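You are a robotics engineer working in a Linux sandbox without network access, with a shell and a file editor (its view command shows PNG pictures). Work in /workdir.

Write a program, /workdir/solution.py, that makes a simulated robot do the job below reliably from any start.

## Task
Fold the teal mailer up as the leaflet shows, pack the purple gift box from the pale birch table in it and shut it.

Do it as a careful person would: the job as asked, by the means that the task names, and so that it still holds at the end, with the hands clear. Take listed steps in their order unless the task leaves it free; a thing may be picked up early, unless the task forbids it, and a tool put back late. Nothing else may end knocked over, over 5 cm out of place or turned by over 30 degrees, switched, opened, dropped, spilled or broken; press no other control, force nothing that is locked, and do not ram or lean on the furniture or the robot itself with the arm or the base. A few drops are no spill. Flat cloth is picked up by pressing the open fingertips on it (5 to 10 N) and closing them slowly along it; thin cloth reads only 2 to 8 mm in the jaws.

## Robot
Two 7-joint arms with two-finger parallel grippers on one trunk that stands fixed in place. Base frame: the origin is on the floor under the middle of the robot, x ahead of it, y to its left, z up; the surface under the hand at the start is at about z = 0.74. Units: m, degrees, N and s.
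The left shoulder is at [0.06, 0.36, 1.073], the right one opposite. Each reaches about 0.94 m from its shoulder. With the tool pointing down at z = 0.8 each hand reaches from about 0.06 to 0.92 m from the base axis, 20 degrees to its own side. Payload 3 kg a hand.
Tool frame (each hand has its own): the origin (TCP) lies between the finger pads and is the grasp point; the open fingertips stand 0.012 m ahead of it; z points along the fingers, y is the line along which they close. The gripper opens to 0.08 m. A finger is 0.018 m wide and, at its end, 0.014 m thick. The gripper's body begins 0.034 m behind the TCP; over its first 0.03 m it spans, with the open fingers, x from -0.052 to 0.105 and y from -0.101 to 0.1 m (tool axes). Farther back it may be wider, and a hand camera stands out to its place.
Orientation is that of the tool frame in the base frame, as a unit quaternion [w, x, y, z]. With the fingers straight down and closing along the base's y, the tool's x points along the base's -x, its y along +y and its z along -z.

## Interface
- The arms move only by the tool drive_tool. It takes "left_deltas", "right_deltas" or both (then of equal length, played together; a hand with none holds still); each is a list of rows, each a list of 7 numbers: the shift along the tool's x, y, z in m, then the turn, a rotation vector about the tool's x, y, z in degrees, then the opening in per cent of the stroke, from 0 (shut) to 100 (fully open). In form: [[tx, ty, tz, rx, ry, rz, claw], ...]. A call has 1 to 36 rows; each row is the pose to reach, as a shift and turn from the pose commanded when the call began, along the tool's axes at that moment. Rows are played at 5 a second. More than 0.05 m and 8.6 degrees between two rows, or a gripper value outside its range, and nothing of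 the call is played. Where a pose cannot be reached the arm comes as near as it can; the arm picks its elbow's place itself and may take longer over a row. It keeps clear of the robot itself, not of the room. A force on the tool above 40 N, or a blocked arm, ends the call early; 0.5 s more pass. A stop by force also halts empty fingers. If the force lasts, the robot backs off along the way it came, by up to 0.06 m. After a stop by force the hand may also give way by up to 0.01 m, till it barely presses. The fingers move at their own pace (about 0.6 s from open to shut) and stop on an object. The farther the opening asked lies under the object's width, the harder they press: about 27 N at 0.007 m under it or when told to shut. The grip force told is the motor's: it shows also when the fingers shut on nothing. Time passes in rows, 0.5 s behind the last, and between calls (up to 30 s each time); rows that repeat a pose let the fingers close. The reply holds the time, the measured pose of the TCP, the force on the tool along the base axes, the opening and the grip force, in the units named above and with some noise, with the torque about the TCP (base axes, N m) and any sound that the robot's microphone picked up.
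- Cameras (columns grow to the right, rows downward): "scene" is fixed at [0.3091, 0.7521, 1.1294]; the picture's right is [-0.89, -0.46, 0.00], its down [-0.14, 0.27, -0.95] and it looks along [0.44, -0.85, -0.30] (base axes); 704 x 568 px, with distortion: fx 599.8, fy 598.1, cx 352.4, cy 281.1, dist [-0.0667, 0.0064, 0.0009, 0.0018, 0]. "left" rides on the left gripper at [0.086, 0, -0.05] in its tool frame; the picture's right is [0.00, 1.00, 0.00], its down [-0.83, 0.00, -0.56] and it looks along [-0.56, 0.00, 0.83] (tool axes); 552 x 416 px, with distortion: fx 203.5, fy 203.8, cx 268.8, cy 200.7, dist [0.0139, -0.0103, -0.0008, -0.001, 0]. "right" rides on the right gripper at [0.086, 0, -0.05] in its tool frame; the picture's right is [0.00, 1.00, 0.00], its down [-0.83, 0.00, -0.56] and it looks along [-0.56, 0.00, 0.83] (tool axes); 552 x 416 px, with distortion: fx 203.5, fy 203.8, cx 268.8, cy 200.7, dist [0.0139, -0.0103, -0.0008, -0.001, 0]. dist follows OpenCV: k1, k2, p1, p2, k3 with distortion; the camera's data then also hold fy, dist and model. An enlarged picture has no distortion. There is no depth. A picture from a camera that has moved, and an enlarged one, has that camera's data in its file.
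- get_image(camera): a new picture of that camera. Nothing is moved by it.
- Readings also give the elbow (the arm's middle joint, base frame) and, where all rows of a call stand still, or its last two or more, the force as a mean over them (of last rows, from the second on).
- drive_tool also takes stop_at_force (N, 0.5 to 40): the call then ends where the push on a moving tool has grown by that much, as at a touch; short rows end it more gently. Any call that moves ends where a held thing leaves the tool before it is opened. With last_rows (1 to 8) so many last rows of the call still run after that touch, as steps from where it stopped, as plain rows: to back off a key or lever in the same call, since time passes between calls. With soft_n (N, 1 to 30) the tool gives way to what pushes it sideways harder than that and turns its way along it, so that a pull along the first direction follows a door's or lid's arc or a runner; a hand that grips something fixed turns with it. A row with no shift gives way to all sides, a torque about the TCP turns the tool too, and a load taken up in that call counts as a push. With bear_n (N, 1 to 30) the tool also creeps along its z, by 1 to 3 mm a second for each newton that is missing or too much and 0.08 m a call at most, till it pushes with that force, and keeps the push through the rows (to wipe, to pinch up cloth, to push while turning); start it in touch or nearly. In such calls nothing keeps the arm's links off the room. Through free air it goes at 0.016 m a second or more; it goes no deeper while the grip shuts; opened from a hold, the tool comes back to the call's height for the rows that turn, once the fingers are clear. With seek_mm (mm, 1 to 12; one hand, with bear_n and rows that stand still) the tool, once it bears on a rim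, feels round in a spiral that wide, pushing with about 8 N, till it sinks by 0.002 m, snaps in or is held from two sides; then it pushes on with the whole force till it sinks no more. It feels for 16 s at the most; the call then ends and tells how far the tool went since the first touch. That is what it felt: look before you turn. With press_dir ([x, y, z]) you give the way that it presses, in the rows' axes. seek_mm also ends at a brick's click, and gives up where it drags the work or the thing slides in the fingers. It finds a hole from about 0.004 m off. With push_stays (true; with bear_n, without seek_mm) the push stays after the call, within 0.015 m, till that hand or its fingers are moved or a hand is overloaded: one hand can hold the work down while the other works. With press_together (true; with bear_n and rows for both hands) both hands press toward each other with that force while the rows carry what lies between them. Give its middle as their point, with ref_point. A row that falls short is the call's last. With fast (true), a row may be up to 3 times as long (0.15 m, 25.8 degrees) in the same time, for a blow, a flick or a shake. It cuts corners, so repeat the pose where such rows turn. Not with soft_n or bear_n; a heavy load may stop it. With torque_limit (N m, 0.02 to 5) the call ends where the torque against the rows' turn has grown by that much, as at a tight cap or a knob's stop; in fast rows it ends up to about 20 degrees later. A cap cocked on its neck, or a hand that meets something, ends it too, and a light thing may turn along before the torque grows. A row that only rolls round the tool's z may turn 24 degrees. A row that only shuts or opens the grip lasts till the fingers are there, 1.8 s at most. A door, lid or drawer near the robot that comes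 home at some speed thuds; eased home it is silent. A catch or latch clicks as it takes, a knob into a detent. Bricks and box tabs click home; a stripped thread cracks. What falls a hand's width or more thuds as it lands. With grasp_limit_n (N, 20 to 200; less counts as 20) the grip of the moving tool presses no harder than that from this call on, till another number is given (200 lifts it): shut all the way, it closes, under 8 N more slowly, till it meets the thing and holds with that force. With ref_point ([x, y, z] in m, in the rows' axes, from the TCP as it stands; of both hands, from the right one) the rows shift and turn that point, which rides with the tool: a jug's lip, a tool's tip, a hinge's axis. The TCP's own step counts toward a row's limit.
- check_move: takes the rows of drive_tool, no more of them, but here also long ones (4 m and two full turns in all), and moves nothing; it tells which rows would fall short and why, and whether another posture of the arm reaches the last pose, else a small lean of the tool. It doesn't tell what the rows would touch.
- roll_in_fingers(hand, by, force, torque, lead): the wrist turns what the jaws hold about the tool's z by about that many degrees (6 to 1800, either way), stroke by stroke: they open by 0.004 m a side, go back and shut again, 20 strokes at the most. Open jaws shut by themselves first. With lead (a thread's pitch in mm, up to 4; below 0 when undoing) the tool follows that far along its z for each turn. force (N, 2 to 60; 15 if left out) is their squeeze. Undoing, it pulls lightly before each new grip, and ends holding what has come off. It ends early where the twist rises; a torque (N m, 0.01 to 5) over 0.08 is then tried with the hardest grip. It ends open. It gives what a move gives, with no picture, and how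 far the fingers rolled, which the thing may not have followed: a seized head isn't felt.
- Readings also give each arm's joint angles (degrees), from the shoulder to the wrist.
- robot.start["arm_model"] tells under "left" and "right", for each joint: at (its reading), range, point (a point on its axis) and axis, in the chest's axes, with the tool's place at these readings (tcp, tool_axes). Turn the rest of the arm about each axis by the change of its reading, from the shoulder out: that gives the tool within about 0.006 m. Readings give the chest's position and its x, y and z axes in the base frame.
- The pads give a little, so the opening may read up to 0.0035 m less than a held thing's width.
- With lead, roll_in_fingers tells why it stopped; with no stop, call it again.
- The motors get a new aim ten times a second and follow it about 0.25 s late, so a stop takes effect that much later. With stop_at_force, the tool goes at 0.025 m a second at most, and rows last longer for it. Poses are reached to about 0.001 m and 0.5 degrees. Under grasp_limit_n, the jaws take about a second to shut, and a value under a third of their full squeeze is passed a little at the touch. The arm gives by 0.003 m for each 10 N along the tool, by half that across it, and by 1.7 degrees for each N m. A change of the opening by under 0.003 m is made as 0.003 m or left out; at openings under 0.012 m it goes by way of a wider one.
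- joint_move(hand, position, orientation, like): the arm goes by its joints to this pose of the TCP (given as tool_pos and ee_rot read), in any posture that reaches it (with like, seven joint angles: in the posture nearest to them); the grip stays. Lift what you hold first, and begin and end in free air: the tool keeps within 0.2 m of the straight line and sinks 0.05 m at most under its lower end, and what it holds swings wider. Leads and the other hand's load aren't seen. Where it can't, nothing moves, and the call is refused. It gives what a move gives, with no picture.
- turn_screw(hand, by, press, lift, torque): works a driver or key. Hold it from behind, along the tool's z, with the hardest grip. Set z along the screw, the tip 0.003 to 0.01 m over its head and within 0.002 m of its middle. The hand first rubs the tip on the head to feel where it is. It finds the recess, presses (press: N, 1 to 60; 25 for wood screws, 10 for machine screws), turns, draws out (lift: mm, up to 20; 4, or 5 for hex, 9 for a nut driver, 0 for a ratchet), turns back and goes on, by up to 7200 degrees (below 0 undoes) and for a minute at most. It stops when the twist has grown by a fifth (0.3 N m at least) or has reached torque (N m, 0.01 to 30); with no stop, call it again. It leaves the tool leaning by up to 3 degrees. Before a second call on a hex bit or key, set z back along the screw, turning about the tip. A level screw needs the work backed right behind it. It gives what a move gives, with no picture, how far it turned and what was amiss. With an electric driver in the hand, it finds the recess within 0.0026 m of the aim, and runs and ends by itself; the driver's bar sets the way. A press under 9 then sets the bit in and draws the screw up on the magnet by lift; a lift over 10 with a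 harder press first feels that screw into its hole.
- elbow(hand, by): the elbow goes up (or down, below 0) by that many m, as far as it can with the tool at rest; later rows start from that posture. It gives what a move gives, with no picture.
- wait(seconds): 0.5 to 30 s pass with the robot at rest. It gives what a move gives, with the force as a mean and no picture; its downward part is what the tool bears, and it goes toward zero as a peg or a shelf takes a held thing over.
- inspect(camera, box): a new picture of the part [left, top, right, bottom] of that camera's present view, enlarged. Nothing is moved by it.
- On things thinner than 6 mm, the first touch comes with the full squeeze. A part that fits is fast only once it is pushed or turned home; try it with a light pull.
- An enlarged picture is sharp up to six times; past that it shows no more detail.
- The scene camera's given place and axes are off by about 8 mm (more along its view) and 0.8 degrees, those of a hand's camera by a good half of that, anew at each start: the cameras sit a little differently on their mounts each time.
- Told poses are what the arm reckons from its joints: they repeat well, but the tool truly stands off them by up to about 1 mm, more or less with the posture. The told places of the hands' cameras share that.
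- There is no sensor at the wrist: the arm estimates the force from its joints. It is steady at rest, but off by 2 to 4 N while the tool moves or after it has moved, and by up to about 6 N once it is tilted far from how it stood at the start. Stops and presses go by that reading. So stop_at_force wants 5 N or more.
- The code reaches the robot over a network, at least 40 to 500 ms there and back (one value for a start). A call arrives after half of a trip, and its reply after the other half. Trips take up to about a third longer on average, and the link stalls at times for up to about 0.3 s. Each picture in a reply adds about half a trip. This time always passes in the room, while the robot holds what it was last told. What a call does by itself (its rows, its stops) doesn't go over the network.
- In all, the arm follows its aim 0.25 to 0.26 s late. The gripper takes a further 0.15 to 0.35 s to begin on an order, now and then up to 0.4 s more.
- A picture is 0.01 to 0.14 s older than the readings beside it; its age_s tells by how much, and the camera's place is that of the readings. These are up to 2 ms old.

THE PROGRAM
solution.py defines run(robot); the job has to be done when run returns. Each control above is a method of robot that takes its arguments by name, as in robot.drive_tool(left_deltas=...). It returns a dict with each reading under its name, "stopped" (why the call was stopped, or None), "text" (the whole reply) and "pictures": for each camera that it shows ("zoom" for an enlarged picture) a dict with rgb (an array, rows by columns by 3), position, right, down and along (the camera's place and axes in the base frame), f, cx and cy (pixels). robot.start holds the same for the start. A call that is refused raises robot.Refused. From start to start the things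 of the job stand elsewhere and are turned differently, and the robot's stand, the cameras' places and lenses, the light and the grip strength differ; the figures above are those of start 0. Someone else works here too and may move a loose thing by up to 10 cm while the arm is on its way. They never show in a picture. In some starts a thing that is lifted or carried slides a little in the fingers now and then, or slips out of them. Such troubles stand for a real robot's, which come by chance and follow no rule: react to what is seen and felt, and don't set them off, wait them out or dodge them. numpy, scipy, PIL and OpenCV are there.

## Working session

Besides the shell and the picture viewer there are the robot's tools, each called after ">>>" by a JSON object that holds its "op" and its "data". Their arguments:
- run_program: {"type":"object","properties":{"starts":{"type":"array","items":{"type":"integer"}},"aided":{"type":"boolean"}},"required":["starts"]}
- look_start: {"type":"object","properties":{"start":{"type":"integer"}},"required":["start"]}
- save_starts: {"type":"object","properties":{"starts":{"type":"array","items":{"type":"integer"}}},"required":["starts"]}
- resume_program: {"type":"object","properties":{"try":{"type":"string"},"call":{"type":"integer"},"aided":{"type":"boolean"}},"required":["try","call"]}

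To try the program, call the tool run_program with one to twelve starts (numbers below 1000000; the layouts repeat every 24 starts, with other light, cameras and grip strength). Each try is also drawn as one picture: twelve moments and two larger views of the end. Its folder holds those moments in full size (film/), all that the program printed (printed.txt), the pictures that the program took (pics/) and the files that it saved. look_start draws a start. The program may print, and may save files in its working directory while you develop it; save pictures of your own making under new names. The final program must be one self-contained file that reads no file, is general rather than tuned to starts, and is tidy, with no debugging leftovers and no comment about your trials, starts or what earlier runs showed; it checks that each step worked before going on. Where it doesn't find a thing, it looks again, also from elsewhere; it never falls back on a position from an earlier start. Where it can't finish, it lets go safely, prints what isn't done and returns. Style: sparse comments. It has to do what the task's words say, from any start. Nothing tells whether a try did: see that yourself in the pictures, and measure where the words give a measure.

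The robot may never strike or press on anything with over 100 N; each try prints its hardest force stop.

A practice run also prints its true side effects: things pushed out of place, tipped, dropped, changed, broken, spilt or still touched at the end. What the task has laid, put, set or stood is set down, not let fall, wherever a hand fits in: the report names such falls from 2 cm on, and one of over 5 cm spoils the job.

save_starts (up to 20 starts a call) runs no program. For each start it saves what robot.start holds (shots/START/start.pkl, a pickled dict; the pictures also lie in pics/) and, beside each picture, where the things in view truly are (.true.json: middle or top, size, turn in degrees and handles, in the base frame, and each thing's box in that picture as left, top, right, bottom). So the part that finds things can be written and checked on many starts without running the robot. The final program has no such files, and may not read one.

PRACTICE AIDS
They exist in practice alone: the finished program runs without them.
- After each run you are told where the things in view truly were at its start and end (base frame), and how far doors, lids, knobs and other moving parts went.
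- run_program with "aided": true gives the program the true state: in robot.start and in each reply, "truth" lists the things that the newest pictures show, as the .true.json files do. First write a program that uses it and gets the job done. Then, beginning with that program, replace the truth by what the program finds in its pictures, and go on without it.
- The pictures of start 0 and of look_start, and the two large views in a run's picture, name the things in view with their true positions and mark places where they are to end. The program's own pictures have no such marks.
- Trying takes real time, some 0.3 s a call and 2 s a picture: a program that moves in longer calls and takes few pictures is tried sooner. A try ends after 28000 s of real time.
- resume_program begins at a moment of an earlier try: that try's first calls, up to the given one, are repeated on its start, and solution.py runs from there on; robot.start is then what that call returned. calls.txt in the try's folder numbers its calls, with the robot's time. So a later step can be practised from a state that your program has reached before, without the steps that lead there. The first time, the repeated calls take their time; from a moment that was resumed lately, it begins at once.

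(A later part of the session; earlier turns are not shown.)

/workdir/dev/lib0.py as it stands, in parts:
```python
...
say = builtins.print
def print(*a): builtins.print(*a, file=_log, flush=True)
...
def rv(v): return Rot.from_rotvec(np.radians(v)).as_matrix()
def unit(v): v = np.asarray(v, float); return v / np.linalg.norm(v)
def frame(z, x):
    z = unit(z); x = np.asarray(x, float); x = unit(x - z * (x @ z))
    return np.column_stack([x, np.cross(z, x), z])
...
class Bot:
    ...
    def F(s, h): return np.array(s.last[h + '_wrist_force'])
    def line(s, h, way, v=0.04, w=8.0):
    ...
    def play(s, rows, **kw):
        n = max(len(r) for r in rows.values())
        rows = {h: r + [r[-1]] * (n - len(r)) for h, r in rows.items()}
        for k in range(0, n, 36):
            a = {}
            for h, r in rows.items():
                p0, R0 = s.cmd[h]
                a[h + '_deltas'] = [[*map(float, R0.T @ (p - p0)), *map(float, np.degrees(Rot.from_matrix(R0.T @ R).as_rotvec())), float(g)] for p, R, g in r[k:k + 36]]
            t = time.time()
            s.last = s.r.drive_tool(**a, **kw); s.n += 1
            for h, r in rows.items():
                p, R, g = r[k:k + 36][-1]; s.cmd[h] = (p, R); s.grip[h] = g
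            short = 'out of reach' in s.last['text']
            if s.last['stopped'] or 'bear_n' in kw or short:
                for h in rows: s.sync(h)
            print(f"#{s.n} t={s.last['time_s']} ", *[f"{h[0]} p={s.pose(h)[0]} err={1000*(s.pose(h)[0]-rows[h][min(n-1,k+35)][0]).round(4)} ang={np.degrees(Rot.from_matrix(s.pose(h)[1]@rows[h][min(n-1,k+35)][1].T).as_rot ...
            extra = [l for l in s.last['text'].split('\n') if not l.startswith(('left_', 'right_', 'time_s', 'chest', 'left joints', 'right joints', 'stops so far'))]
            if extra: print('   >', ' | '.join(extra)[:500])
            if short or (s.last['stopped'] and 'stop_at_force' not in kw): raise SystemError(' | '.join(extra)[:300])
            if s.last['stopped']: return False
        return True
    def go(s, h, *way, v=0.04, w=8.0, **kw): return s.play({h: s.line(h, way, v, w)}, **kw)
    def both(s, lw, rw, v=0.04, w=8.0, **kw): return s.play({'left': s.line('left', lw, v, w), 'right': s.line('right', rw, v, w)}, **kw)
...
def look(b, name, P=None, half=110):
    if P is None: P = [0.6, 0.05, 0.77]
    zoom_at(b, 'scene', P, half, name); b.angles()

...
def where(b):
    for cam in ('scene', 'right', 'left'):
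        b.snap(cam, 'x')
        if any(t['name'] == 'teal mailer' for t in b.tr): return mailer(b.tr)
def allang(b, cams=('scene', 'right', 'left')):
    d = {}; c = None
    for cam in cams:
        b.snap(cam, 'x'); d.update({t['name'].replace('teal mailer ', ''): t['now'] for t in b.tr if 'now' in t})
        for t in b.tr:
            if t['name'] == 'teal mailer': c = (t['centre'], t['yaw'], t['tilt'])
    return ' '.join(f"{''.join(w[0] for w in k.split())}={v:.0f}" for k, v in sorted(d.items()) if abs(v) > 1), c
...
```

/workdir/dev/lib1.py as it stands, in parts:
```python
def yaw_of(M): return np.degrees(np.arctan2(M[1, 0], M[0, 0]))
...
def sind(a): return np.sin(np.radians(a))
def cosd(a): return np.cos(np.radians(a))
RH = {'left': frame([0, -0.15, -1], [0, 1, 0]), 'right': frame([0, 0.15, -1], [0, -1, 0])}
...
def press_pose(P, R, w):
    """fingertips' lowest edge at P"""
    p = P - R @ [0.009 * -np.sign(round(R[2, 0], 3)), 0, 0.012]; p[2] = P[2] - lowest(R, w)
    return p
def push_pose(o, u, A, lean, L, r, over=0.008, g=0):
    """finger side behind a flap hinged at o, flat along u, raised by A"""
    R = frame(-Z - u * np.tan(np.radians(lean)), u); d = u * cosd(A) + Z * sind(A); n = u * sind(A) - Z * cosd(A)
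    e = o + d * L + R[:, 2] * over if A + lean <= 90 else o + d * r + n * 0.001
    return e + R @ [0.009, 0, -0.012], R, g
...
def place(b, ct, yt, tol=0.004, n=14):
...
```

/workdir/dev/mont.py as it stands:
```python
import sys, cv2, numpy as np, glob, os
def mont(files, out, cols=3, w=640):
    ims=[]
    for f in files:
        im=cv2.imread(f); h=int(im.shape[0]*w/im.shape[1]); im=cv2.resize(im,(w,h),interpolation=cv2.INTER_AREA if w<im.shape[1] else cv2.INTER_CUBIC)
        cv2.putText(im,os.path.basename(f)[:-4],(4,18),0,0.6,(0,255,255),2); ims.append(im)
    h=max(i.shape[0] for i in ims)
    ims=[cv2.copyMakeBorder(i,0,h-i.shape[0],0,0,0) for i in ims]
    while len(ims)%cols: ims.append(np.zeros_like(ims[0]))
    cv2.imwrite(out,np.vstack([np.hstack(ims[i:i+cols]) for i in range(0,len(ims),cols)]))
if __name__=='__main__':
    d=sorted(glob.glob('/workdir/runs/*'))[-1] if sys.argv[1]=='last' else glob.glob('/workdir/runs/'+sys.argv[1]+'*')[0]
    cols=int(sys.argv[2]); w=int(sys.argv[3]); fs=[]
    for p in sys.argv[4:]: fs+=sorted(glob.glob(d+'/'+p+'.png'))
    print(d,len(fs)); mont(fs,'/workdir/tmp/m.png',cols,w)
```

```bash
cd /workdir; tail -1 runs/026_start0/calls.txt; cat > dev/lib2.py <<'EOF'
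HAND = {1: 'right', -1: 'left'}
def leaning(l, lean):
    l = unit(l); return frame(-Z * cosd(lean) - l * sind(lean), l)
def park(b, hands=H, z=0.95):
    b.play({h: b.line(h, [(np.array([*b.cmd[h][0][:2], max(z, b.cmd[h][0][2])]),), (np.array([0.55, 0.33 if h == 'left' else -0.28, z]), RH[h])]) for h in hands})
def carry(b, c, M, ct, yt, via=None):
    h = 'left'; g = np.array([0.03, -0.052, 0.027]); Rg = frame(-Z, [-1, 0, 0]); ct = np.array([*ct, 0.74]); Mt = rv([0, 0, yt])
    b.go(h, (c + M @ g + Z * 0.09, M @ Rg, 45), (c + M @ g,))
    b.go(h, (None, None, 0)); say('pinch', b.last['left_width'])
    way = [(np.array([*via, 0.74]) + M @ g + Z * 0.001, M @ Rg)] if via is not None else []
    b.go(h, *way, (ct + Mt @ g + Z * 0.001, Mt @ Rg), v=0.015, w=6)
    b.go(h, (ct + Mt @ g,), (None, None, 45), (None,), (None,), (None,), (None,), (ct + Mt @ g + Z * 0.09,))
def hold_flap(b, c, M, sx, press=0.004):
    R = leaning(M @ [sx, 0, 0], 10); p = press_pose(c + M @ [sx * 0.15, 0, 0.002], R, 0.05); h = HAND[sx]
    return [(p + Z * 0.12, R, 62), (p + Z * 0.004,)], [(p - Z * press,)]
def ear_pose(c, M, sx, sy, B, phi, gap=0.0, h=0.015, r=0.036, lean=22):
    ex = np.array([sx, 0, 0.]); up = np.array([0, sy * cosd(B), sind(B)]); inn = np.array([0, -sy * sind(B), cosd(B)]); fw = np.array([0, -sy, 0.])
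    P = np.array([sx * 0.0835, sy * 0.051, 0.001]) + h * up + r * (cosd(phi) * ex + sind(phi) * inn) + (0.001 + gap) * (sind(phi) * ex - cosd(phi) * inn)
    ph = np.clip(phi - 25, -10, 85 if sy > 0 else 65)
    R = leaning(cosd(ph) * ex + sind(ph) * fw, lean); s = np.sign(R[:, 1] @ (cosd(ph) * fw - sind(ph) * ex))
    return c + M @ (P - R @ [-0.009, s * 0.0135, 0.012]), M @ R, 0
def fold_ear(b, c, M, sx, sy, B, top=155):
    h = HAND[sx]; at = lambda phi, gap=0: ear_pose(c, M, sx, sy, B, phi, gap); out = M @ [sx, 0, 0]
    p, R, g = at(-8, 0.004)
    b.go(h, (p + out * 0.04 + Z * 0.07, R, 0), (p + out * 0.015 + Z * 0.02,), (p,))
    b.play({h: [at(a) for a in np.linspace(-8, 90, 17)]}); say(' ear90', b.F(h), *allang(b))
    b.play({h: [at(a) for a in np.linspace(90, top, 12)]}); say(' top', b.F(h), *allang(b))
    b.play({h: [at(a) for a in np.linspace(top, 70, 12)]})
    b.go(h, (b.cmd[h][0] + out * 0.02 + Z * 0.02,), (b.cmd[h][0] + out * 0.05 + Z * 0.07,))
EOF
cat > dev/e18.py <<'EOF'
def main(robot):
    b = Bot(robot); xe = 0.48
    c, M = where(b); park(b)
    carry(b, c, M, (0.62, 0.06), -90, via=(0.60, 0.03))
    park(b, ['left']); c, M = where(b); say(c, yaw_of(M), *allang(b))
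    for sx in (1, -1):
        a, p = hold_flap(b, c, M, -sx); b.go(HAND[-sx], *a); b.go(HAND[-sx], *p, v=0.002)
        for sy in (-1, 1): fold_ear(b, c, M, sx, sy, 84 if sy < 0 else 80)
        b.go(HAND[-sx], (b.cmd[HAND[-sx]][0] + Z * 0.06,))
        say(*allang(b))
    park(b); look(b, 'c1', c + Z * 0.04, 130)
EOF
cat dev/lib0.py dev/lib1.py dev/lib2.py dev/e18.py > solution.py
```

```text
103 113.2 s inspect
```

>>> {"op": "resume_program", "data": {"try": "026_start0", "call": 103, "aided": true}}

```text
start 0: the program ran to its end; ended at 138 s after 12 calls; force stops 0; side effects: none; picture: runs/027_start0/film.png
truly, at the start (base frame, m): teal mailer middle [0.604, 0.042, 0.741], turned -89.0 degrees; gift box middle [0.67, -0.192, 0.75], turned -89.0 degrees; teal mailer inside top [0.608, 0.042, 0.742], turned -89.0 degrees; gift box middle [0.69, -0.28, 0.75], turned 3.0 degrees; teal mailer left inner wall middle [0.602, 0.198, 0.741], turned to 0.0 degrees (shut 90.0, open 0.0); teal mailer left wall top middle [0.602, 0.174, 0.741], turned to 0.0 degrees (shut 90.0, open 0.0); teal mailer right inner wall middle [0.605, -0.114, 0.741], turned to 0.0 degrees (shut 90.0, open 0.0); teal mailer left outer wall middle [0.603, 0.15, 0.741], turned to -0.0 degrees (shut 90.0, open 0.0); teal mailer right wall top middle [0.605, -0.091, 0.741], turned to 0.0 degrees (shut 90.0, open 0.0); teal mailer left back ear middle [0.674, 0.147, 0.741], turned to 0.0 degrees (shut 90.0, open 0.0); teal mailer left front ear middle [0.531, 0.146, 0.741], turned to -0.0 degrees (shut 90.0, open 0.0); teal mailer right outer wall middle [0.605, -0.066, 0.741], turned to -0.0 degrees (shut 90.0, open 0.0); gift box middle [0.69, 0.4, 0.75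], turned 5.0 degrees; teal mailer right front ear middle [0.533, -0.064, 0.741], turned to -0.0 degrees (shut 90.0, open 0.0); teal mailer right back ear middle [0.676, -0.063, 0.741], turned to 0.0 degrees (shut 90.0, open 0.0); teal mailer left lid wing middle [0.75, 0.136, 0.741], turned to 0.0 degrees (shut 90.0, open 0.0)
truly, at the end (base frame, m): teal mailer middle [0.569, -0.216, 0.781], turned 19.0 degrees; gift box middle [0.709, -0.247, 0.75], turned -100.0 degrees; teal mailer inside top [0.568, -0.213, 0.778], turned 19.0 degrees; teal mailer front wall middle [0.574, -0.231, 0.836], turned to 84.0 degrees (shut 90.0, open 0.0); teal mailer left front ear middle [0.476, -0.268, 0.837], turned to -8.1 degrees (shut 90.0, open 0.0); teal mailer left lid wing middle [0.441, -0.127, 0.75], turned to 0.0 degrees (shut 90.0, open 0.0); teal mailer left outer wall middle [0.467, -0.251, 0.78], turned to 0.0 degrees (shut 90.0, open 0.0); teal mailer left back ear middle [0.453, -0.201, 0.747], turned to -0.2 degrees (shut 90.0, open 0.0); teal mailer left wall top middle [0.444, -0.258, 0.78], turned to -0.0 degrees (shut 90.0, open 0.0); teal mailer left inner wall middle [0.422, -0.266, 0.78], turned to 0.0 degrees (shut 90.0, open 0.0); teal mailer lid middle [0.53, -0.1, 0.75], turned to -26.6 degrees (shut 90.0, open 0.0); teal mailer back wall middle [0.552, -0.166, 0.748], turned to 71.3 degrees (shut 90.0, open 0.0); teal mailer right front ear middle [0.675, -0.2, 0.837], turned to -5.5 degrees (shut 90.0, open 0.0); teal mailer tuck flap middle [0.508, -0.035, 0.743], turned to 1.5 degrees (shut 90.0, open 0.0); teal mailer right lid wing middle [0.617, -0.067, 0.75], turned to 0.0 degrees (shut 90.0, open 0.0); teal mailer right outer wall middle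 [0.671, -0.181, 0.781], turned to 0.3 degrees (shut 90.0, open 0.0)
truly, parts that move: teal mailer left inner wall turns from 90 (shut) to 0 (open) degrees: 0 at the start, 0 to 0 on the way, 0 at the end; teal mailer left wall top turns from 90 (shut) to 0 (open) degrees: 0 at the start, 0 to 0 on the way, -0 at the end; teal mailer right inner wall turns from 90 (shut) to 0 (open) degrees: 0 at the start, 0 to 0.1 on the way, 0.1 at the end; teal mailer left outer wall turns from 90 (shut) to 0 (open) degrees: -0 at the start, -0 to -0 on the way, 0 at the end; teal mailer right wall top turns from 90 (shut) to 0 (open) degrees: 0 at the start, 0 to 0 on the way, -0 at the end; teal mailer left back ear turns from 90 (shut) to 0 (open) degrees: 0 at the start, -10.2 to 0 on the way, -0.2 at the end; teal mailer left front ear turns from 90 (shut) to 0 (open) degrees: -0 at the start, -8.1 to -0 on the way, -8.1 at the end; teal mailer right outer wall turns from 90 (shut) to 0 (open) degrees: -0 at the start, -0 to 0.3 on the way, 0.3 at the end
pinch 0.0
[ 0.569 -0.216  0.74 ] 19.0 bw=71 fw=84 lfe=-8 rfe=-6 ([0.569, -0.216, 0.781], 19.0, 51)
ABORT left hand out of reach, approached as far as the arm can: row 14 (row 14: the arm would meet the other arm; short by 0.037 m and 7.0 degrees)
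```

```bash
cd /workdir; cut -c1-250 runs/027_start0/log.txt | head -12; python3 dev/mont.py 026 2 640 'c0' 'c1'; cp tmp/m.png tmp/m2.png; python3 dev/mont.py 027 4 420 'film/0[0-7]*'
```

```text
#1 t=116.4  l p=[0.549  0.3301 0.9493] err=[-1.   0.1 -0.7] ang=[0.1 0.2 0.3] F=[-0.3  0.4 -0.9] M=[-0.09, -0.04, 0.09] w=0.0 g=20.0 r p=[ 0.5503 -0.2804  0.9493] err=[ 0.3 -0.4 -0.7] ang=[-0.   0.1  0.3] F=[0.1 0.6 0.6] M=[-0.24, 0.16, -0.02] w=0.05
#2 t=120.7  l p=[ 0.5347 -0.0213  0.7675] err=[-0.3  0.7  0.5] ang=[0.2 0.1 0.1] F=[-1.1 -0.6 -0.6] M=[-0.01, -0.3, 0.2] w=0.0359 g=0.0
#3 t=122.1  l p=[ 0.5347 -0.0212  0.7664] err=[-0.3  0.8 -0.6] ang=[0.2 0.1 0.1] F=[ 0.2  0.3 -0.6] M=[-0.09, -0.13, 0.22] w=0.0 g=20.9
#4 t=127.1  l p=[0.5676 0.03   0.7687] err=[-0.4  0.   0.7] ang=[-0.1 -0.2 -0. ] F=[-0.4  0.8 -1.5] M=[0.05, -0.21, 0.09] w=0.0 g=21.3
#5 t=129.9  l p=[0.5679 0.031  0.8569] err=[-0.1  1.  -0.1] ang=[0.1 0.4 0.2] F=[-1.2  0.7 -2.4] M=[-0.2, -0.2, 0.05] w=0.0359 g=0.0
#6 t=132.7  l p=[0.5493 0.33   0.9498] err=[-0.7  0.  -0.2] ang=[-0.1  0.3  0.3] F=[-0.2 -0.8 -0.9] M=[0.08, -0.11, 0.07] w=0.0359 g=0.1
#7 t=137.5  l p=[ 0.4552 -0.152   0.8884] err=[ 21.6 110.6 129. ] ang=[  0.1   0.6 -19.9] F=[-1.  -0.2 -1.2] M=[-0.02, -0.21, 0.05] w=0.05 g=0.0
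   > left hand out of reach, approached as far as the arm can: row 14 (row 14: the arm would meet the other arm; short by 0.037 m and 7.0 degrees)
/workdir/runs/026_start0 2
/workdir/runs/027_start0 8
```

View /workdir/tmp/m2.png

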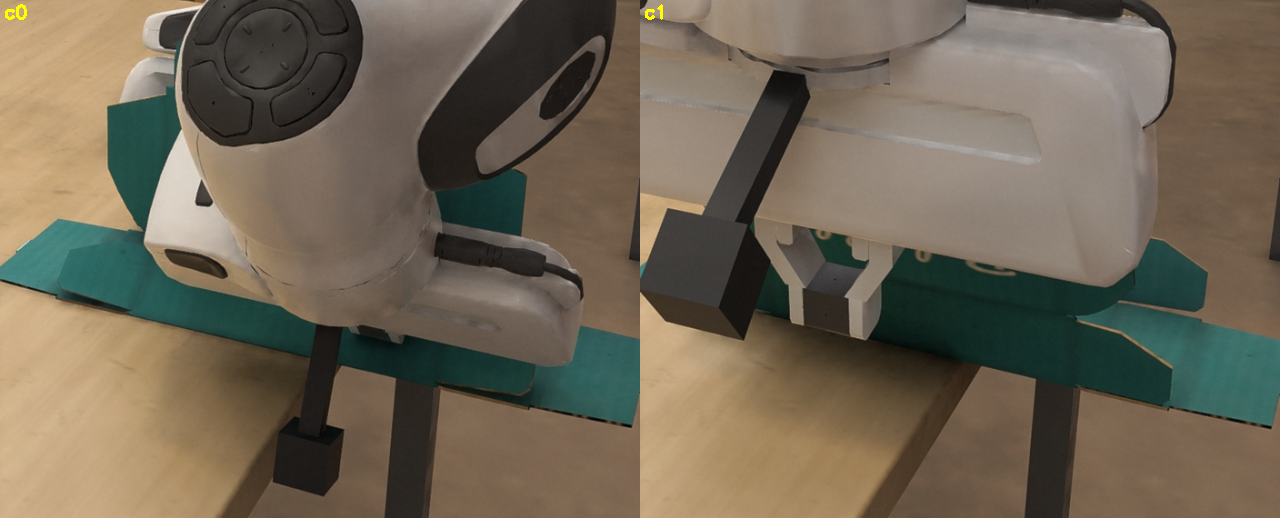

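View /workdir/tmp/m.png

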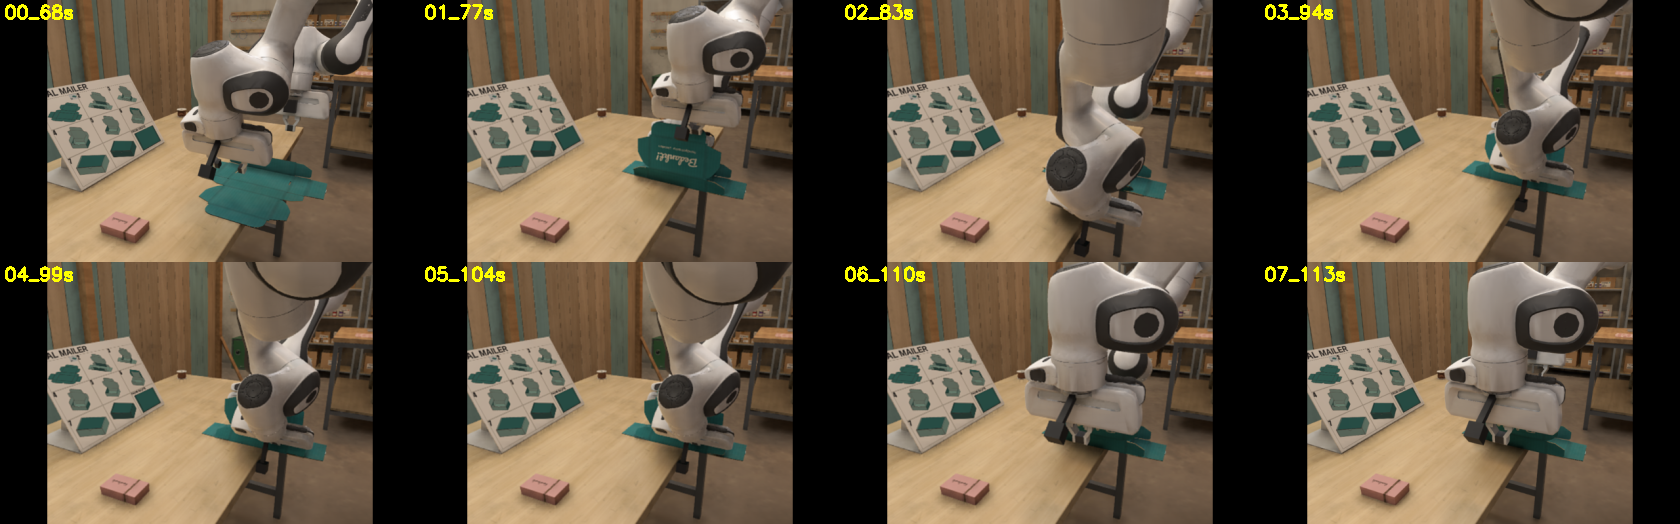

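```bash
cd /workdir; python3 - <<'EOF'
s=open('dev/lib2.py').read()
s=s.replace('''def park(b, hands=H, z=0.95):
    b.play({h: b.line(h, [(np.array([*b.cmd[h][0][:2], max(z, b.cmd[h][0][2])]),), (np.array([0.55, 0.33 if h == 'left' else -0.28, z]), RH[h])]) for h in hands})
''','''def top(p, z=0.97): return np.array([p[0], p[1], max(z, p[2])])
def fly(b, h, p, R, g): return [(top(b.cmd[h][0]),), (top(p), R, g), (p,)]
def park(b, hands=H):
    b.play({h: b.line(h, fly(b, h, np.array([0.5, 0.36 if h == 'left' else -0.3, 0.97]), RH[h], None)) for h in hands})
''')
s=s.replace("b.go(h, (c + M @ g + Z * 0.09, M @ Rg, 45), (c + M @ g,))","b.go(h, *fly(b, h, c + M @ g + Z * 0.05, M @ Rg, 45), (c + M @ g,))")
s=s.replace("return [(p + Z * 0.12, R, 62), (p + Z * 0.004,)]","return fly(b, h, p + Z * 0.004, R, 62)")
s=s.replace("top=155","most=155").replace("90, top, 12","90, most, 12").replace("(top, 70","(most, 70")
open('dev/lib2.py','w').write(s)
EOF
cat dev/lib0.py dev/lib1.py dev/lib2.py dev/e18.py > solution.py
```

```text
(no output)
```

>>> {"op": "resume_program", "data": {"try": "026_start0", "call": 103, "aided": true}}

```text
start 0: the program ran to its end; ended at 219 s after 70 calls; force stops 0; side effects: none; picture: runs/028_start0/film.png
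truly, at the start (base frame, m): teal mailer middle [0.604, 0.042, 0.741], turned -89.0 degrees; gift box middle [0.67, -0.192, 0.75], turned -89.0 degrees; teal mailer inside top [0.608, 0.042, 0.742], turned -89.0 degrees; gift box middle [0.69, -0.28, 0.75], turned 3.0 degrees; teal mailer left inner wall middle [0.602, 0.198, 0.741], turned to 0.0 degrees (shut 90.0, open 0.0); teal mailer left wall top middle [0.602, 0.174, 0.741], turned to 0.0 degrees (shut 90.0, open 0.0); teal mailer right inner wall middle [0.605, -0.114, 0.741], turned to 0.0 degrees (shut 90.0, open 0.0); teal mailer left outer wall middle [0.603, 0.15, 0.741], turned to -0.0 degrees (shut 90.0, open 0.0); teal mailer right wall top middle [0.605, -0.091, 0.741], turned to 0.0 degrees (shut 90.0, open 0.0); teal mailer left back ear middle [0.674, 0.147, 0.741], turned to 0.0 degrees (shut 90.0, open 0.0); teal mailer left front ear middle [0.531, 0.146, 0.741], turned to -0.0 degrees (shut 90.0, open 0.0); teal mailer right outer wall middle [0.605, -0.066, 0.741], turned to -0.0 degrees (shut 90.0, open 0.0); gift box middle [0.69, 0.4, 0.75], turned 5.0 degrees; teal mailer right front ear middle [0.533, -0.064, 0.741], turned to -0.0 degrees (shut 90.0, open 0.0); teal mailer right back ear middle [0.676, -0.063, 0.741], turned to 0.0 degrees (shut 90.0, open 0.0); teal mailer left lid wing middle [0.75, 0.136, 0.741], turned to 0.0 degrees (shut 90.0, open 0.0)
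truly, at the end (base frame, m): teal mailer middle [0.62, 0.061, 0.741], turned -90.0 degrees; gift box middle [0.67, -0.192, 0.75], turned -89.0 degrees; teal mailer inside top [0.624, 0.061, 0.742], turned -90.0 degrees; gift box middle [0.69, -0.28, 0.75], turned 3.0 degrees; gift box middle [0.69, 0.4, 0.75], turned 5.0 degrees; teal mailer left inner wall middle [0.619, 0.217, 0.742], turned to 0.2 degrees (shut 90.0, open 0.0); teal mailer left front ear middle [0.585, 0.147, 0.766], turned to 83.5 degrees (shut 90.0, open 0.0); teal mailer left wall top middle [0.62, 0.193, 0.742], turned to -0.2 degrees (shut 90.0, open 0.0); teal mailer left outer wall middle [0.62, 0.169, 0.741], turned to 0.7 degrees (shut 90.0, open 0.0); teal mailer right inner wall middle [0.621, -0.095, 0.741], turned to 0.1 degrees (shut 90.0, open 0.0); teal mailer left back ear middle [0.659, 0.149, 0.768], turned to 78.9 degrees (shut 90.0, open 0.0); teal mailer left lid wing middle [0.727, 0.155, 0.817], turned to 0.0 degrees (shut 90.0, open 0.0); teal mailer right wall top middle [0.621, -0.071, 0.741], turned to -0.1 degrees (shut 90.0, open 0.0); teal mailer right front ear middle [0.585, -0.026, 0.766], turned to 82.1 degrees (shut 90.0, open 0.0); teal mailer right outer wall middle [0.621, -0.047, 0.741], turned to -0.0 degrees (shut 90.0, open 0.0); teal mailer front wall middle [0.564, 0.061, 0.762], turned to 75.5 degrees (shut 90.0, open 0.0)
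truly, parts that move: teal mailer left inner wall turns from 90 (shut) to 0 (open) degrees: 0 at the start, 0 to 0.2 on the way, 0.2 at the end; teal mailer left wall top turns from 90 (shut) to 0 (open) degrees: 0 at the start, -0.2 to 0 on the way, -0.2 at the end; teal mailer right inner wall turns from 90 (shut) to 0 (open) degrees: 0 at the start, 0 to 0.2 on the way, 0.1 at the end; teal mailer left outer wall turns from 90 (shut) to 0 (open) degrees: -0 at the start, -0 to 0.7 on the way, 0.7 at the end; teal mailer right wall top turns from 90 (shut) to 0 (open) degrees: 0 at the start, -0.1 to 0.3 on the way, -0.1 at the end; teal mailer left back ear turns from 90 (shut) to 0 (open) degrees: 0 at the start, -0.2 to 146.9 on the way, 78.9 at the end; teal mailer left front ear turns from 90 (shut) to 0 (open) degrees: -0 at the start, -8.1 to 154.1 on the way, 83.5 at the end; teal mailer right outer wall turns from 90 (shut) to 0 (open) degrees: -0 at the start, -0.6 to 0.1 on the way, -0 at the end
pinch 0.0019
[0.619 0.061 0.74 ] -89.99999999999999 fw=84 lfe=-8 rfe=-8 ([0.619, 0.061, 0.741], -90.0, 0)
 ear90 [-0.3 -2.2  0.4] bw=76 fw=82 lfe=-8 rfe=87 ([0.62, 0.061, 0.741], -89.0, 0)
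 top [ 0.7 -1.8  0. ] bw=76 fw=76 lfe=-8 rfe=152 ([0.62, 0.061, 0.741], -89.0, 0)
 ear90 [-0.9  0.1  0. ] bw=75 fw=76 lfe=-8 rbe=87 rfe=82 ([0.619, 0.061, 0.741], -90.0, 0)
 top [-2.1 -0.5  0.1] bw=65 fw=76 lfe=-8 rbe=147 rfe=82 ([0.619, 0.061, 0.741], -90.0, 0)
fw=76 lfe=-8 rbe=80 rfe=82 ([0.619, 0.061, 0.741], -90.0, 0)
 ear90 [-1.2  2.3 -1.2] bw=65 fw=82 lfe=87 rbe=80 rfe=82 ([0.621, 0.061, 0.741], -90.0, 0)
 top [1.  2.8 0.3] bw=68 fw=76 lbe=2 lfe=154 rbe=80 rfe=82 ([0.621, 0.061, 0.741], -90.0, 0)
 ear90 [ 0.5  0.9 -0.1] bw=76 fw=76 lbe=88 lfe=84 rbe=80 rfe=82 ([0.621, 0.061, 0.741], -90.0, 0)
 top [-1.2  1.   0.4] bw=66 fw=76 lbe=147 lfe=84 rbe=80 rfe=82 ([0.621, 0.061, 0.741], -90.0, 0)
fw=76 lbe=79 lfe=84 rbe=80 rfe=82 ([0.62, 0.061, 0.741], -90.0, 0)
```

```bash
cd /workdir; python3 - <<'EOF'
s=open('dev/lib2.py').read()
s=s.replace("at = lambda phi, gap=0: ear_pose(c, M, sx, sy, B, phi, gap)","at = lambda phi, gap=0, hh=None: ear_pose(c, M, sx, sy, B, phi, gap, hh or np.interp(phi, [95, most], [0.021, 0.0105]))")
s=s.replace("""    b.play({h: [at(a) for a in np.linspace(-8, 90, 17)]}); say(' ear90', b.F(h), *allang(b))
    b.play({h: [at(a) for a in np.linspace(90, most, 12)]}); say(' top', b.F(h), *allang(b))
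    b.play({h: [at(a) for a in np.linspace(most, 70, 12)]})""","""    b.play({h: [at(a) for a in np.linspace(-8, most, 28)]}); say(' top', allang(b, ('scene',))[0])
    b.play({h: [at(a, 0, 0.0105) for a in np.linspace(most, 70, 12)]})""")
s+='''
def d2(a): return np.array([cosd(a), 0, sind(a)])
def side_pose(c, M, sx, A, roll, lean, w, s=0.036, y=-0.005, gap=0.0):
    """inner finger on the side flap; outer wall raised by A, inner wall rolled by roll"""
    H3 = np.array([0.0857, y, 0.001]) + 0.0441 * d2(A) + 0.0047 * d2(A + roll / 2); g = A + roll; n = d2(g - 90)
    zt = d2(270 - lean); across = d2(-lean)
    if g + lean <= 90: corner = H3 + 0.043 * d2(g) + 0.008 * zt + gap * across
    else: corner = H3 + s * d2(g) + (0.001 + gap) * n
    p = corner + across * (w / 2 + (0.0135 if g + lean <= 180 else 0)) - 0.012 * zt
    m = np.array([sx, 1, 1]); return c + M @ (p * m), M @ frame(zt * m, [0, -1, 0]), w / 0.0008
def fold_side(b, c, M, sx):
    h = HAND[sx]; w = 0.03; at = lambda *a, **k: side_pose(c, M, sx, *a, w=w, **k); out = M @ [sx, 0, 0]
    p, R, g = at(0, 0, 25, gap=0.003)
    b.go(h, *fly(b, h, p + out * 0.025 - Z * 0.004, R, g), (p - Z * 0.004,))
    b.play({h: [at(a, 0, 25) for a in np.linspace(0, 30, 9)]}); say(' 30', b.F(h), *allang(b))
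    b.play({h: [at(a, 0, 25) for a in np.linspace(30, 90, 13)]}); say(' 90', b.F(h), *allang(b))
    b.play({h: [at(90, r, np.interp(r, [0, 70], [25, 15])) for r in np.linspace(0, 74, 12)]}); say(' r74', b.F(h), *allang(b)); look(b, 's1', c + Z * 0.04, 100)
    b.play({h: [at(90, r, np.interp(r, [76, 130], [15, 0]), s=np.interp(r, [76, 115, 140], [0.0225, 0.026, 0.035])) for r in np.linspace(76, 140, 12)]}); say(' r140', b.F(h), *allang(b)); look(b, 's2', c + Z * 0.04, 100)
    b.go(HAND[-sx], (b.cmd[HAND[-sx]][0] + Z * 0.03,))
    p = c + M @ [sx * 0.0833, -0.005, 0.024]
    b.play({h: [(b.cmd[h][0] + (p - b.cmd[h][0]) * t, b.cmd[h][1], g * (1 - t)) for t in np.linspace(0, 1, 7)] + [(p, b.cmd[h][1], 0)] * 4}); say(' shut', b.last[h + '_width'], b.F(h), *allang(b))
'''
open('dev/lib2.py','w').write(s)
s=open('dev/lib0.py').read()
s=s.replace("            if extra: print('   >', ' | '.join(extra)[:500])","            if extra: print('   >', ' | '.join(extra)[:500])\n            if any('sound' in e or 'click' in e for e in extra): say('   >', ' | '.join(extra)[:200])")
open('dev/lib0.py','w').write(s)
EOF
cat > dev/e19.py <<'EOF'
def main(robot):
    b = Bot(robot); xe = 0.48
    c, M = where(b); park(b)
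    carry(b, c, M, (0.56, 0.06), -90, via=(0.60, 0.03))
    park(b, ['left']); c, M = where(b)
    for sx in (1, -1):
        a, p = hold_flap(b, c, M, -sx); b.go(HAND[-sx], *a); b.go(HAND[-sx], *p, v=0.002)
        for sy in (-1, 1): fold_ear(b, c, M, sx, sy, 86 if sy < 0 else 82)
        b.go(HAND[-sx], (b.cmd[HAND[-sx]][0] + Z * 0.06,))
        say(*allang(b))
    park(b); c, M = where(b); carry(b, c, M, (xe + 0.05, 0.06), -115); park(b); say(*allang(b))
    look(b, 'c1', c + Z * 0.04, 130); c, M = where(b); say('MARK', b.last['time_s'])
    a, p = hold_flap(b, c, M, -1); b.go('left', *a); b.go('left', *p, v=0.002)
    fold_side(b, c, M, 1)
    b.go('right', (None, None, 40), *[(None,)] * 4, (b.cmd['right'][0] + Z * 0.06,)); park(b); say(*allang(b)); look(b, 's3', c + Z * 0.04, 100)
EOF
cat dev/lib0.py dev/lib1.py dev/lib2.py dev/e19.py > solution.py
```

```text
(no output)
```

>>> {"op": "resume_program", "data": {"try": "026_start0", "call": 103, "aided": true}}

```text
start 0: the program ran to its end; ended at 263 s after 88 calls; force stops 0; side effects: none; picture: runs/029_start0/film.png
truly, at the start (base frame, m): teal mailer middle [0.604, 0.042, 0.741], turned -89.0 degrees; gift box middle [0.67, -0.192, 0.75], turned -89.0 degrees; teal mailer inside top [0.608, 0.042, 0.742], turned -89.0 degrees; gift box middle [0.69, -0.28, 0.75], turned 3.0 degrees; teal mailer left inner wall middle [0.602, 0.198, 0.741], turned to 0.0 degrees (shut 90.0, open 0.0); teal mailer left wall top middle [0.602, 0.174, 0.741], turned to 0.0 degrees (shut 90.0, open 0.0); teal mailer right inner wall middle [0.605, -0.114, 0.741], turned to 0.0 degrees (shut 90.0, open 0.0); teal mailer left outer wall middle [0.603, 0.15, 0.741], turned to -0.0 degrees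 (shut 90.0, open 0.0); teal mailer right wall top middle [0.605, -0.091, 0.741], turned to 0.0 degrees (shut 90.0, open 0.0); teal mailer left back ear middle [0.674, 0.147, 0.741], turned to 0.0 degrees (shut 90.0, open 0.0); teal mailer left front ear middle [0.531, 0.146, 0.741], turned to -0.0 degrees (shut 90.0, open 0.0); teal mailer right outer wall middle [0.605, -0.066, 0.741], turned to -0.0 degrees (shut 90.0, open 0.0); gift box middle [0.69, 0.4, 0.75], turned 5.0 degrees; teal mailer right front ear middle [0.533, -0.064, 0.741], turned to -0.0 degrees (shut 90.0, open 0.0); teal mailer right back ear middle [0.676, -0.063, 0.741], turned to 0.0 degrees (shut 90.0, open 0.0); teal mailer left lid wing middle [0.75, 0.136, 0.741], turned to 0.0 degrees (shut 90.0, open 0.0)
truly, at the end (base frame, m): teal mailer middle [0.514, 0.068, 0.741], turned -115.0 degrees; gift box middle [0.67, -0.192, 0.75], turned -89.0 degrees; teal mailer inside top [0.518, 0.066, 0.742], turned -115.0 degrees; teal mailer left front ear middle [0.521, 0.164, 0.765], turned to 70.6 degrees (shut 90.0, open 0.0); teal mailer left inner wall middle [0.58, 0.209, 0.742], turned to 0.5 degrees (shut 90.0, open 0.0); gift box middle [0.69, -0.28, 0.75], turned 3.0 degrees; teal mailer right lid wing middle [0.566, -0.059, 0.821], turned to 0.0 degrees (shut 90.0, open 0.0); gift box middle [0.69, 0.4, 0.75], turned 5.0 degrees; teal mailer left wall top middle [0.57, 0.187, 0.741], turned to 0.6 degrees (shut 90.0, open 0.0); teal mailer left outer wall middle [0.56, 0.165, 0.741], turned to 0.5 degrees (shut 90.0, open 0.0); teal mailer left back ear middle [0.585, 0.131, 0.767], turned to 78.8 degrees (shut 90.0, open 0.0); teal mailer left lid wing middle [0.645, 0.11, 0.821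], turned to 0.0 degrees (shut 90.0, open 0.0); teal mailer right wall top middle [0.467, -0.035, 0.779], turned to 28.2 degrees (shut 90.0, open 0.0); teal mailer right inner wall middle [0.474, -0.018, 0.792], turned to 67.5 degrees (shut 90.0, open 0.0); teal mailer right back ear middle [0.511, -0.027, 0.767], turned to 79.4 degrees (shut 90.0, open 0.0); teal mailer front wall middle [0.464, 0.091, 0.762], turned to 78.3 degrees (shut 90.0, open 0.0)
truly, parts that move: teal mailer left inner wall turns from 90 (shut) to 0 (open) degrees: 0 at the start, 0 to 0.5 on the way, 0.5 at the end; teal mailer left wall top turns from 90 (shut) to 0 (open) degrees: 0 at the start, -0.2 to 0.6 on the way, 0.6 at the end; teal mailer right inner wall turns from 90 (shut) to 0 (open) degrees: 0 at the start, 0 to 119.3 on the way, 67.5 at the end; teal mailer left outer wall turns from 90 (shut) to 0 (open) degrees: -0 at the start, -0 to 2 on the way, 0.5 at the end; teal mailer right wall top turns from 90 (shut) to 0 (open) degrees: 0 at the start, -0.2 to 53.9 on the way, 28.2 at the end; teal mailer left back ear turns from 90 (shut) to 0 (open) degrees: 0 at the start, -0.2 to 150.8 on the way, 78.8 at the end; teal mailer left front ear turns from 90 (shut) to 0 (open) degrees: -0 at the start, -8.1 to 154.9 on the way, 70.6 at the end; teal mailer right outer wall turns from 90 (shut) to 0 (open) degrees: -0 at the start, -0 to 95.3 on the way, 86.1 at the end
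pinch 0.0019
 top bw=76 fw=82 lfe=-8 rfe=154
 top bw=74 fw=81 lfe=-8 rbe=151 rfe=81
fw=81 lfe=-8 rbe=79 rfe=74 ([0.559, 0.061, 0.741], -90.0, 0)
 top bw=74 fw=80 lbe=2 lfe=155 rbe=79 rfe=74
 top bw=74 fw=79 lbe=151 lfe=82 rbe=79 rfe=74
fw=79 lbe=79 lfe=71 rbe=79 rfe=74 ([0.559, 0.061, 0.741], -90.0, 0)
pinch 0.0019
fw=84 lbe=79 lfe=71 rbe=79 ([0.528, 0.061, 0.741], -115.0, 0)
MARK 219.8
 30 [ 0.5 -2.4 -0.8] bw=71 fw=84 lbe=79 lfe=71 low=2 rbe=79 rfe=74 riw=11 row=16 rwt=12 ([0.529, 0.061, 0.743], -115.0, 2)
 90 [-0.9 -2.  -0.1] fw=79 lbe=79 lfe=71 low=1 rbe=86 rfe=88 riw=7 row=82 rwt=8 ([0.529, 0.061, 0.743], -115.0, 1)
 r74 [ 0.9 -0.8  2.3] bw=71 fw=78 lbe=79 lfe=71 rbe=101 rfe=97 riw=13 row=92 rwt=54 ([0.529, 0.061, 0.741], -115.0, 0)
 r140 [-4.2 -1.9 31. ] bw=71 fw=76 lbe=79 lfe=71 rbe=93 rfe=95 riw=112 row=92 rwt=19 ([0.529, 0.061, 0.741], -115.0, 0)
 shut 0.0159 [ 3.7  5.1 17.8] bw=73 fw=78 lbe=79 lfe=71 rbe=90 rfe=90 riw=119 row=90 rwt=40 ([0.529, 0.06, 0.741], -115.0, 0)
fw=78 lbe=79 lfe=71 rbe=79 riw=68 rwt=28 ([0.514, 0.068, 0.741], -115.0, 0)
```

```bash
cd /workdir; python3 dev/mont.py 029 2 700 'c1' 's?'; grep -n "" runs/029_start0/calls.txt | awk '$2>215 && $2<250' | tr '\n' ';' | cut -c1-1500
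```

```text
/workdir/runs/029_start0 4
149:149 216.7 s drive_tool;150:150 219.8 s drive_tool;151:151 219.9 s get_image;152:152 220.4 s get_image;153:153 220.7 s get_image;154:154 221.0 s get_image;155:155 221.2 s inspect;156:156 221.6 s get_image;157:157 225.0 s drive_tool;158:158 226.4 s drive_tool;159:159 231.8 s drive_tool;160:160 234.2 s drive_tool;161:161 234.2 s get_image;162:162 234.7 s get_image;163:163 234.9 s get_image;164:164 238.3 s drive_tool;165:165 238.4 s get_image;166:166 238.8 s get_image;167:167 239.1 s get_image;168:168 242.3 s drive_tool;169:169 242.4 s get_image;170:170 242.9 s get_image;171:171 243.1 s get_image;172:172 243.4 s get_image;173:173 243.6 s inspect;174:174 247.1 s drive_tool;175:175 247.1 s get_image;176:176 247.8 s get_image;177:177 248.1 s get_image;178:178 248.5 s get_image;179:179 248.6 s inspect;180:180 249.9 s drive_tool;
```

View /workdir/tmp/m.png

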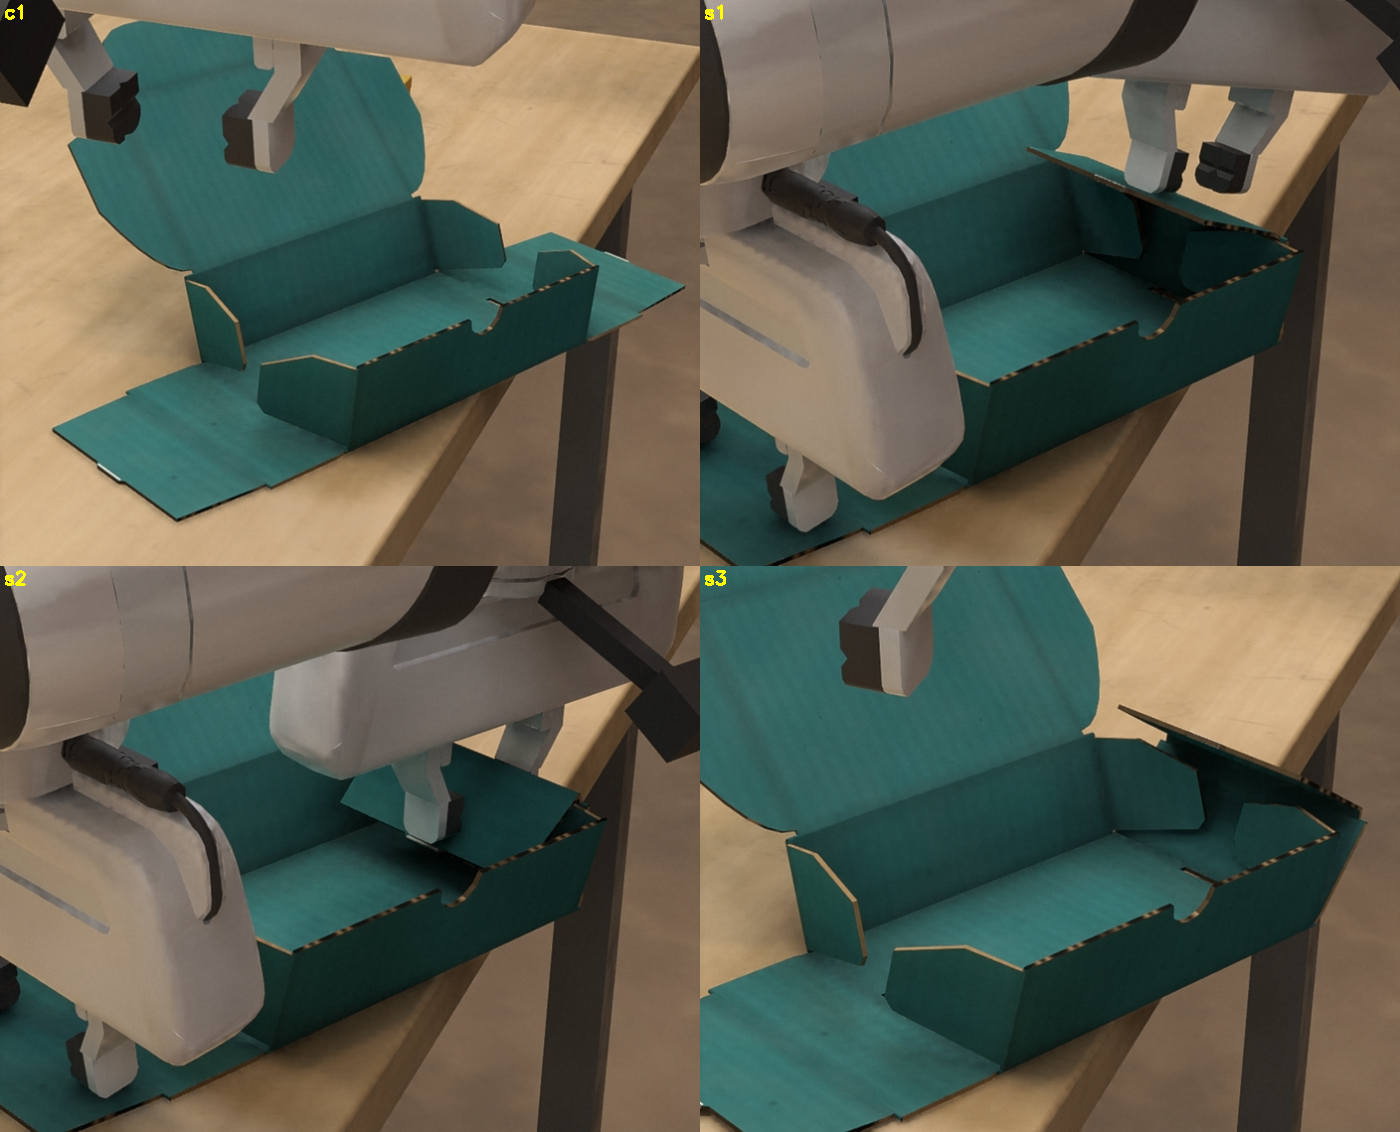

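```bash
cd /workdir; cat >> dev/lib2.py <<'EOF'
def table_edge(robot):
    xs = [t['centre'][0] for t in robot.start['truth'] if t['name'] == 'gift box']
    for x in xs:
        if min(abs(x - v) for v in (0.69, 0.74, 0.79, 0.84)) < 0.0006 and xs.count(x) > 1: return x - 0.21
def fold_front(b, c, M, stops=(152,)):
    W = lambda x, y, z: c + M @ np.array([x, y, z])
    Rl = leaning(M @ [0, 1, 0], 20); pl = press_pose(W(0.03, 0.035, 0.002), Rl, 0.05)
    o = W(-0.055, -0.051, 0.001); u = M @ [0, -1, 0]
    at = lambda A: push_pose(o, u, A, np.interp(A, [20, 60], [25, 10]), 0.044, 0.036)
    p, R, g = at(0)
    b.both([(pl + Z * 0.05, Rl, 62), (pl + Z * 0.004,)], [(p + u * 0.02 + Z * 0.08, R, 0), (p + u * 0.02 - Z * 0.004,)])
    b.both([(pl - Z * 0.006,)], [(p + u * 0.002 - Z * 0.004,)], v=0.0025)
    prev = 0
    for A in stops:
        b.play({'right': [at(a) for a in np.linspace(prev, A, int((A - prev) / 6) + 2)]}); s = (A, b.F('right'), allang(b, ('scene', 'right'))[0])
        b.play({'right': [at(a) for a in np.arange(A, 70, -10)]}); prev = 75; say(*s, '->', allang(b, ('scene', 'right'))[0])
    b.both([(b.cmd['left'][0] + Z * 0.03,), (b.cmd['left'][0] + [0, 0.15, 0.1],)], [(b.cmd['right'][0] + Z * 0.1,)])
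EOF
python3 - <<'EOF'
import json
for s in range(24):
    t=json.load(open(f'/workdir/shots/{s}/pics/000_scene.true.json')); t=t if isinstance(t,list) else t.get('things',t)
    m=[x for x in t if x['name']=='teal mailer']; g=[(x['centre'][:2],x['yaw']) for x in t if x['name']=='gift box']
    print(s,[(x['centre'][:2],x['yaw']) for x in m],g)
EOF
cat > dev/e20.py <<'EOF'
def main(robot):
    b = Bot(robot); xe = table_edge(robot); say(xe)
    b.both([(np.array([0.6, 0.25, 0.9]), RH['left'], 0)], [(np.array([0.6, -0.15, 0.9]), RH['right'], 0)])
    place(b, (xe + 0.025, 0.08), 0)
    b.both([(np.array([0.55, 0.3, 0.9]),)], [(np.array([0.55, -0.15, 0.9]),)])
    c, M = where(b); fold_front(b, c, M, (145, 155, 162, 168))
EOF
cat dev/lib0.py dev/lib1.py dev/lib2.py dev/e20.py > solution.py
```

```text
0 [([0.604, 0.042], -89.0)] [([0.67, -0.192], -89.0), ([0.69, -0.28], 3.0), ([0.69, 0.4], 5.0)]
1 [([0.751, 0.249], 45.0)] [([0.746, -0.054], -58.0), ([0.79, -0.18], 3.0), ([0.79, 0.5], 5.0)]
2 [([0.643, 0.185], -90.0)] [([0.714, -0.098], -50.0), ([0.69, 0.45], 5.0)]
3 [([0.704, 0.171], 41.0)] [([0.688, -0.11], 160.0), ([0.74, -0.28], 3.0), ([0.74, 0.4], 5.0)]
4 [([0.682, 0.096], -35.0)] [([0.699, -0.107], -55.0), ([0.69, -0.28], 3.0), ([0.69, 0.4], 5.0)]
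5 [([0.633, 0.043], -97.0)] [([0.748, -0.186], 98.0), ([0.69, 0.35], 5.0), ([0.69, -0.33], 3.0)]
6 [([0.649, 0.255], 0.0)] [([0.568, -0.061], -17.0), ([0.69, -0.13], 3.0), ([0.69, 0.55], 5.0)]
7 [([0.675, 0.104], -57.0)] [([0.599, -0.23], -176.0), ([0.74, -0.33], 3.0), ([0.74, 0.35], 5.0)]
8 [([0.774, 0.164], 63.0)] [([0.809, -0.132], -174.0), ([0.84, -0.23], 3.0)]
9 [([0.706, 0.19], 34.0)] [([0.635, -0.076], -76.0), ([0.74, -0.18], 3.0)]
10 [([0.663, 0.238], -52.0)] [([0.815, -0.001], -89.0), ([0.74, -0.18], 3.0)]
11 [([0.676, -0.016], 173.0)] [([0.64, -0.297], 82.0), ([0.74, -0.33], 3.0), ([0.74, 0.35], 5.0)]
12 [([0.652, 0.009], -89.0)] [([0.713, -0.206], -157.0), ([0.69, 0.35], 5.0), ([0.69, -0.33], 3.0)]
13 [([0.673, -0.001], -23.0)] [([0.664, -0.166], 49.0), ([0.74, 0.35], 5.0), ([0.74, -0.33], 3.0)]
14 [([0.682, 0.134], 4.0)] [([0.723, -0.081], -123.0), ([0.74, 0.45], 5.0), ([0.74, -0.23], 3.0)]
15 [([0.675, 0.209], -24.0)] [([0.691, -0.023], 144.0), ([0.74, -0.13], 3.0)]
16 [([0.648, 0.067], -47.0)] [([0.767, -0.185], -88.0), ([0.74, -0.28], 3.0)]
17 [([0.65, 0.157], -63.0)] [([0.627, -0.122], 35.0), ([0.69, 0.4], 5.0), ([0.69, -0.28], 3.0)]
18 [([0.673, 0.277], -119.0)] [([0.692, -0.066], -36.0), ([0.69, -0.18], 3.0), ([0.69, 0.5], 5.0)]
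19 [([0.615, 0.209], -94.0)] [([0.604, -0.027], 128.0), ([0.69, -0.18], 3.0), ([0.69, 0.5], 5.0)]
20 [([0.676, 0.162], -62.0)] [([0.573, -0.083], -140.0), ([0.69, 0.45], 5.0), ([0.69, -0.23], 3.0)]
21 [([0.624, 0.11], 129.0)] [([0.685, -0.158], -94.0), ([0.69, -0.28], 3.0)]
22 [([0.719, 0.241], -174.0)] [([0.712, -0.061], 170.0), ([0.79, -0.18], 3.0), ([0.79, 0.5], 5.0)]
23 [([0.681, 0.177], 11.0)] [([0.609, -0.098], 49.0), ([0.69, -0.23], 3.0), ([0.69, 0.45], 5.0)]
```

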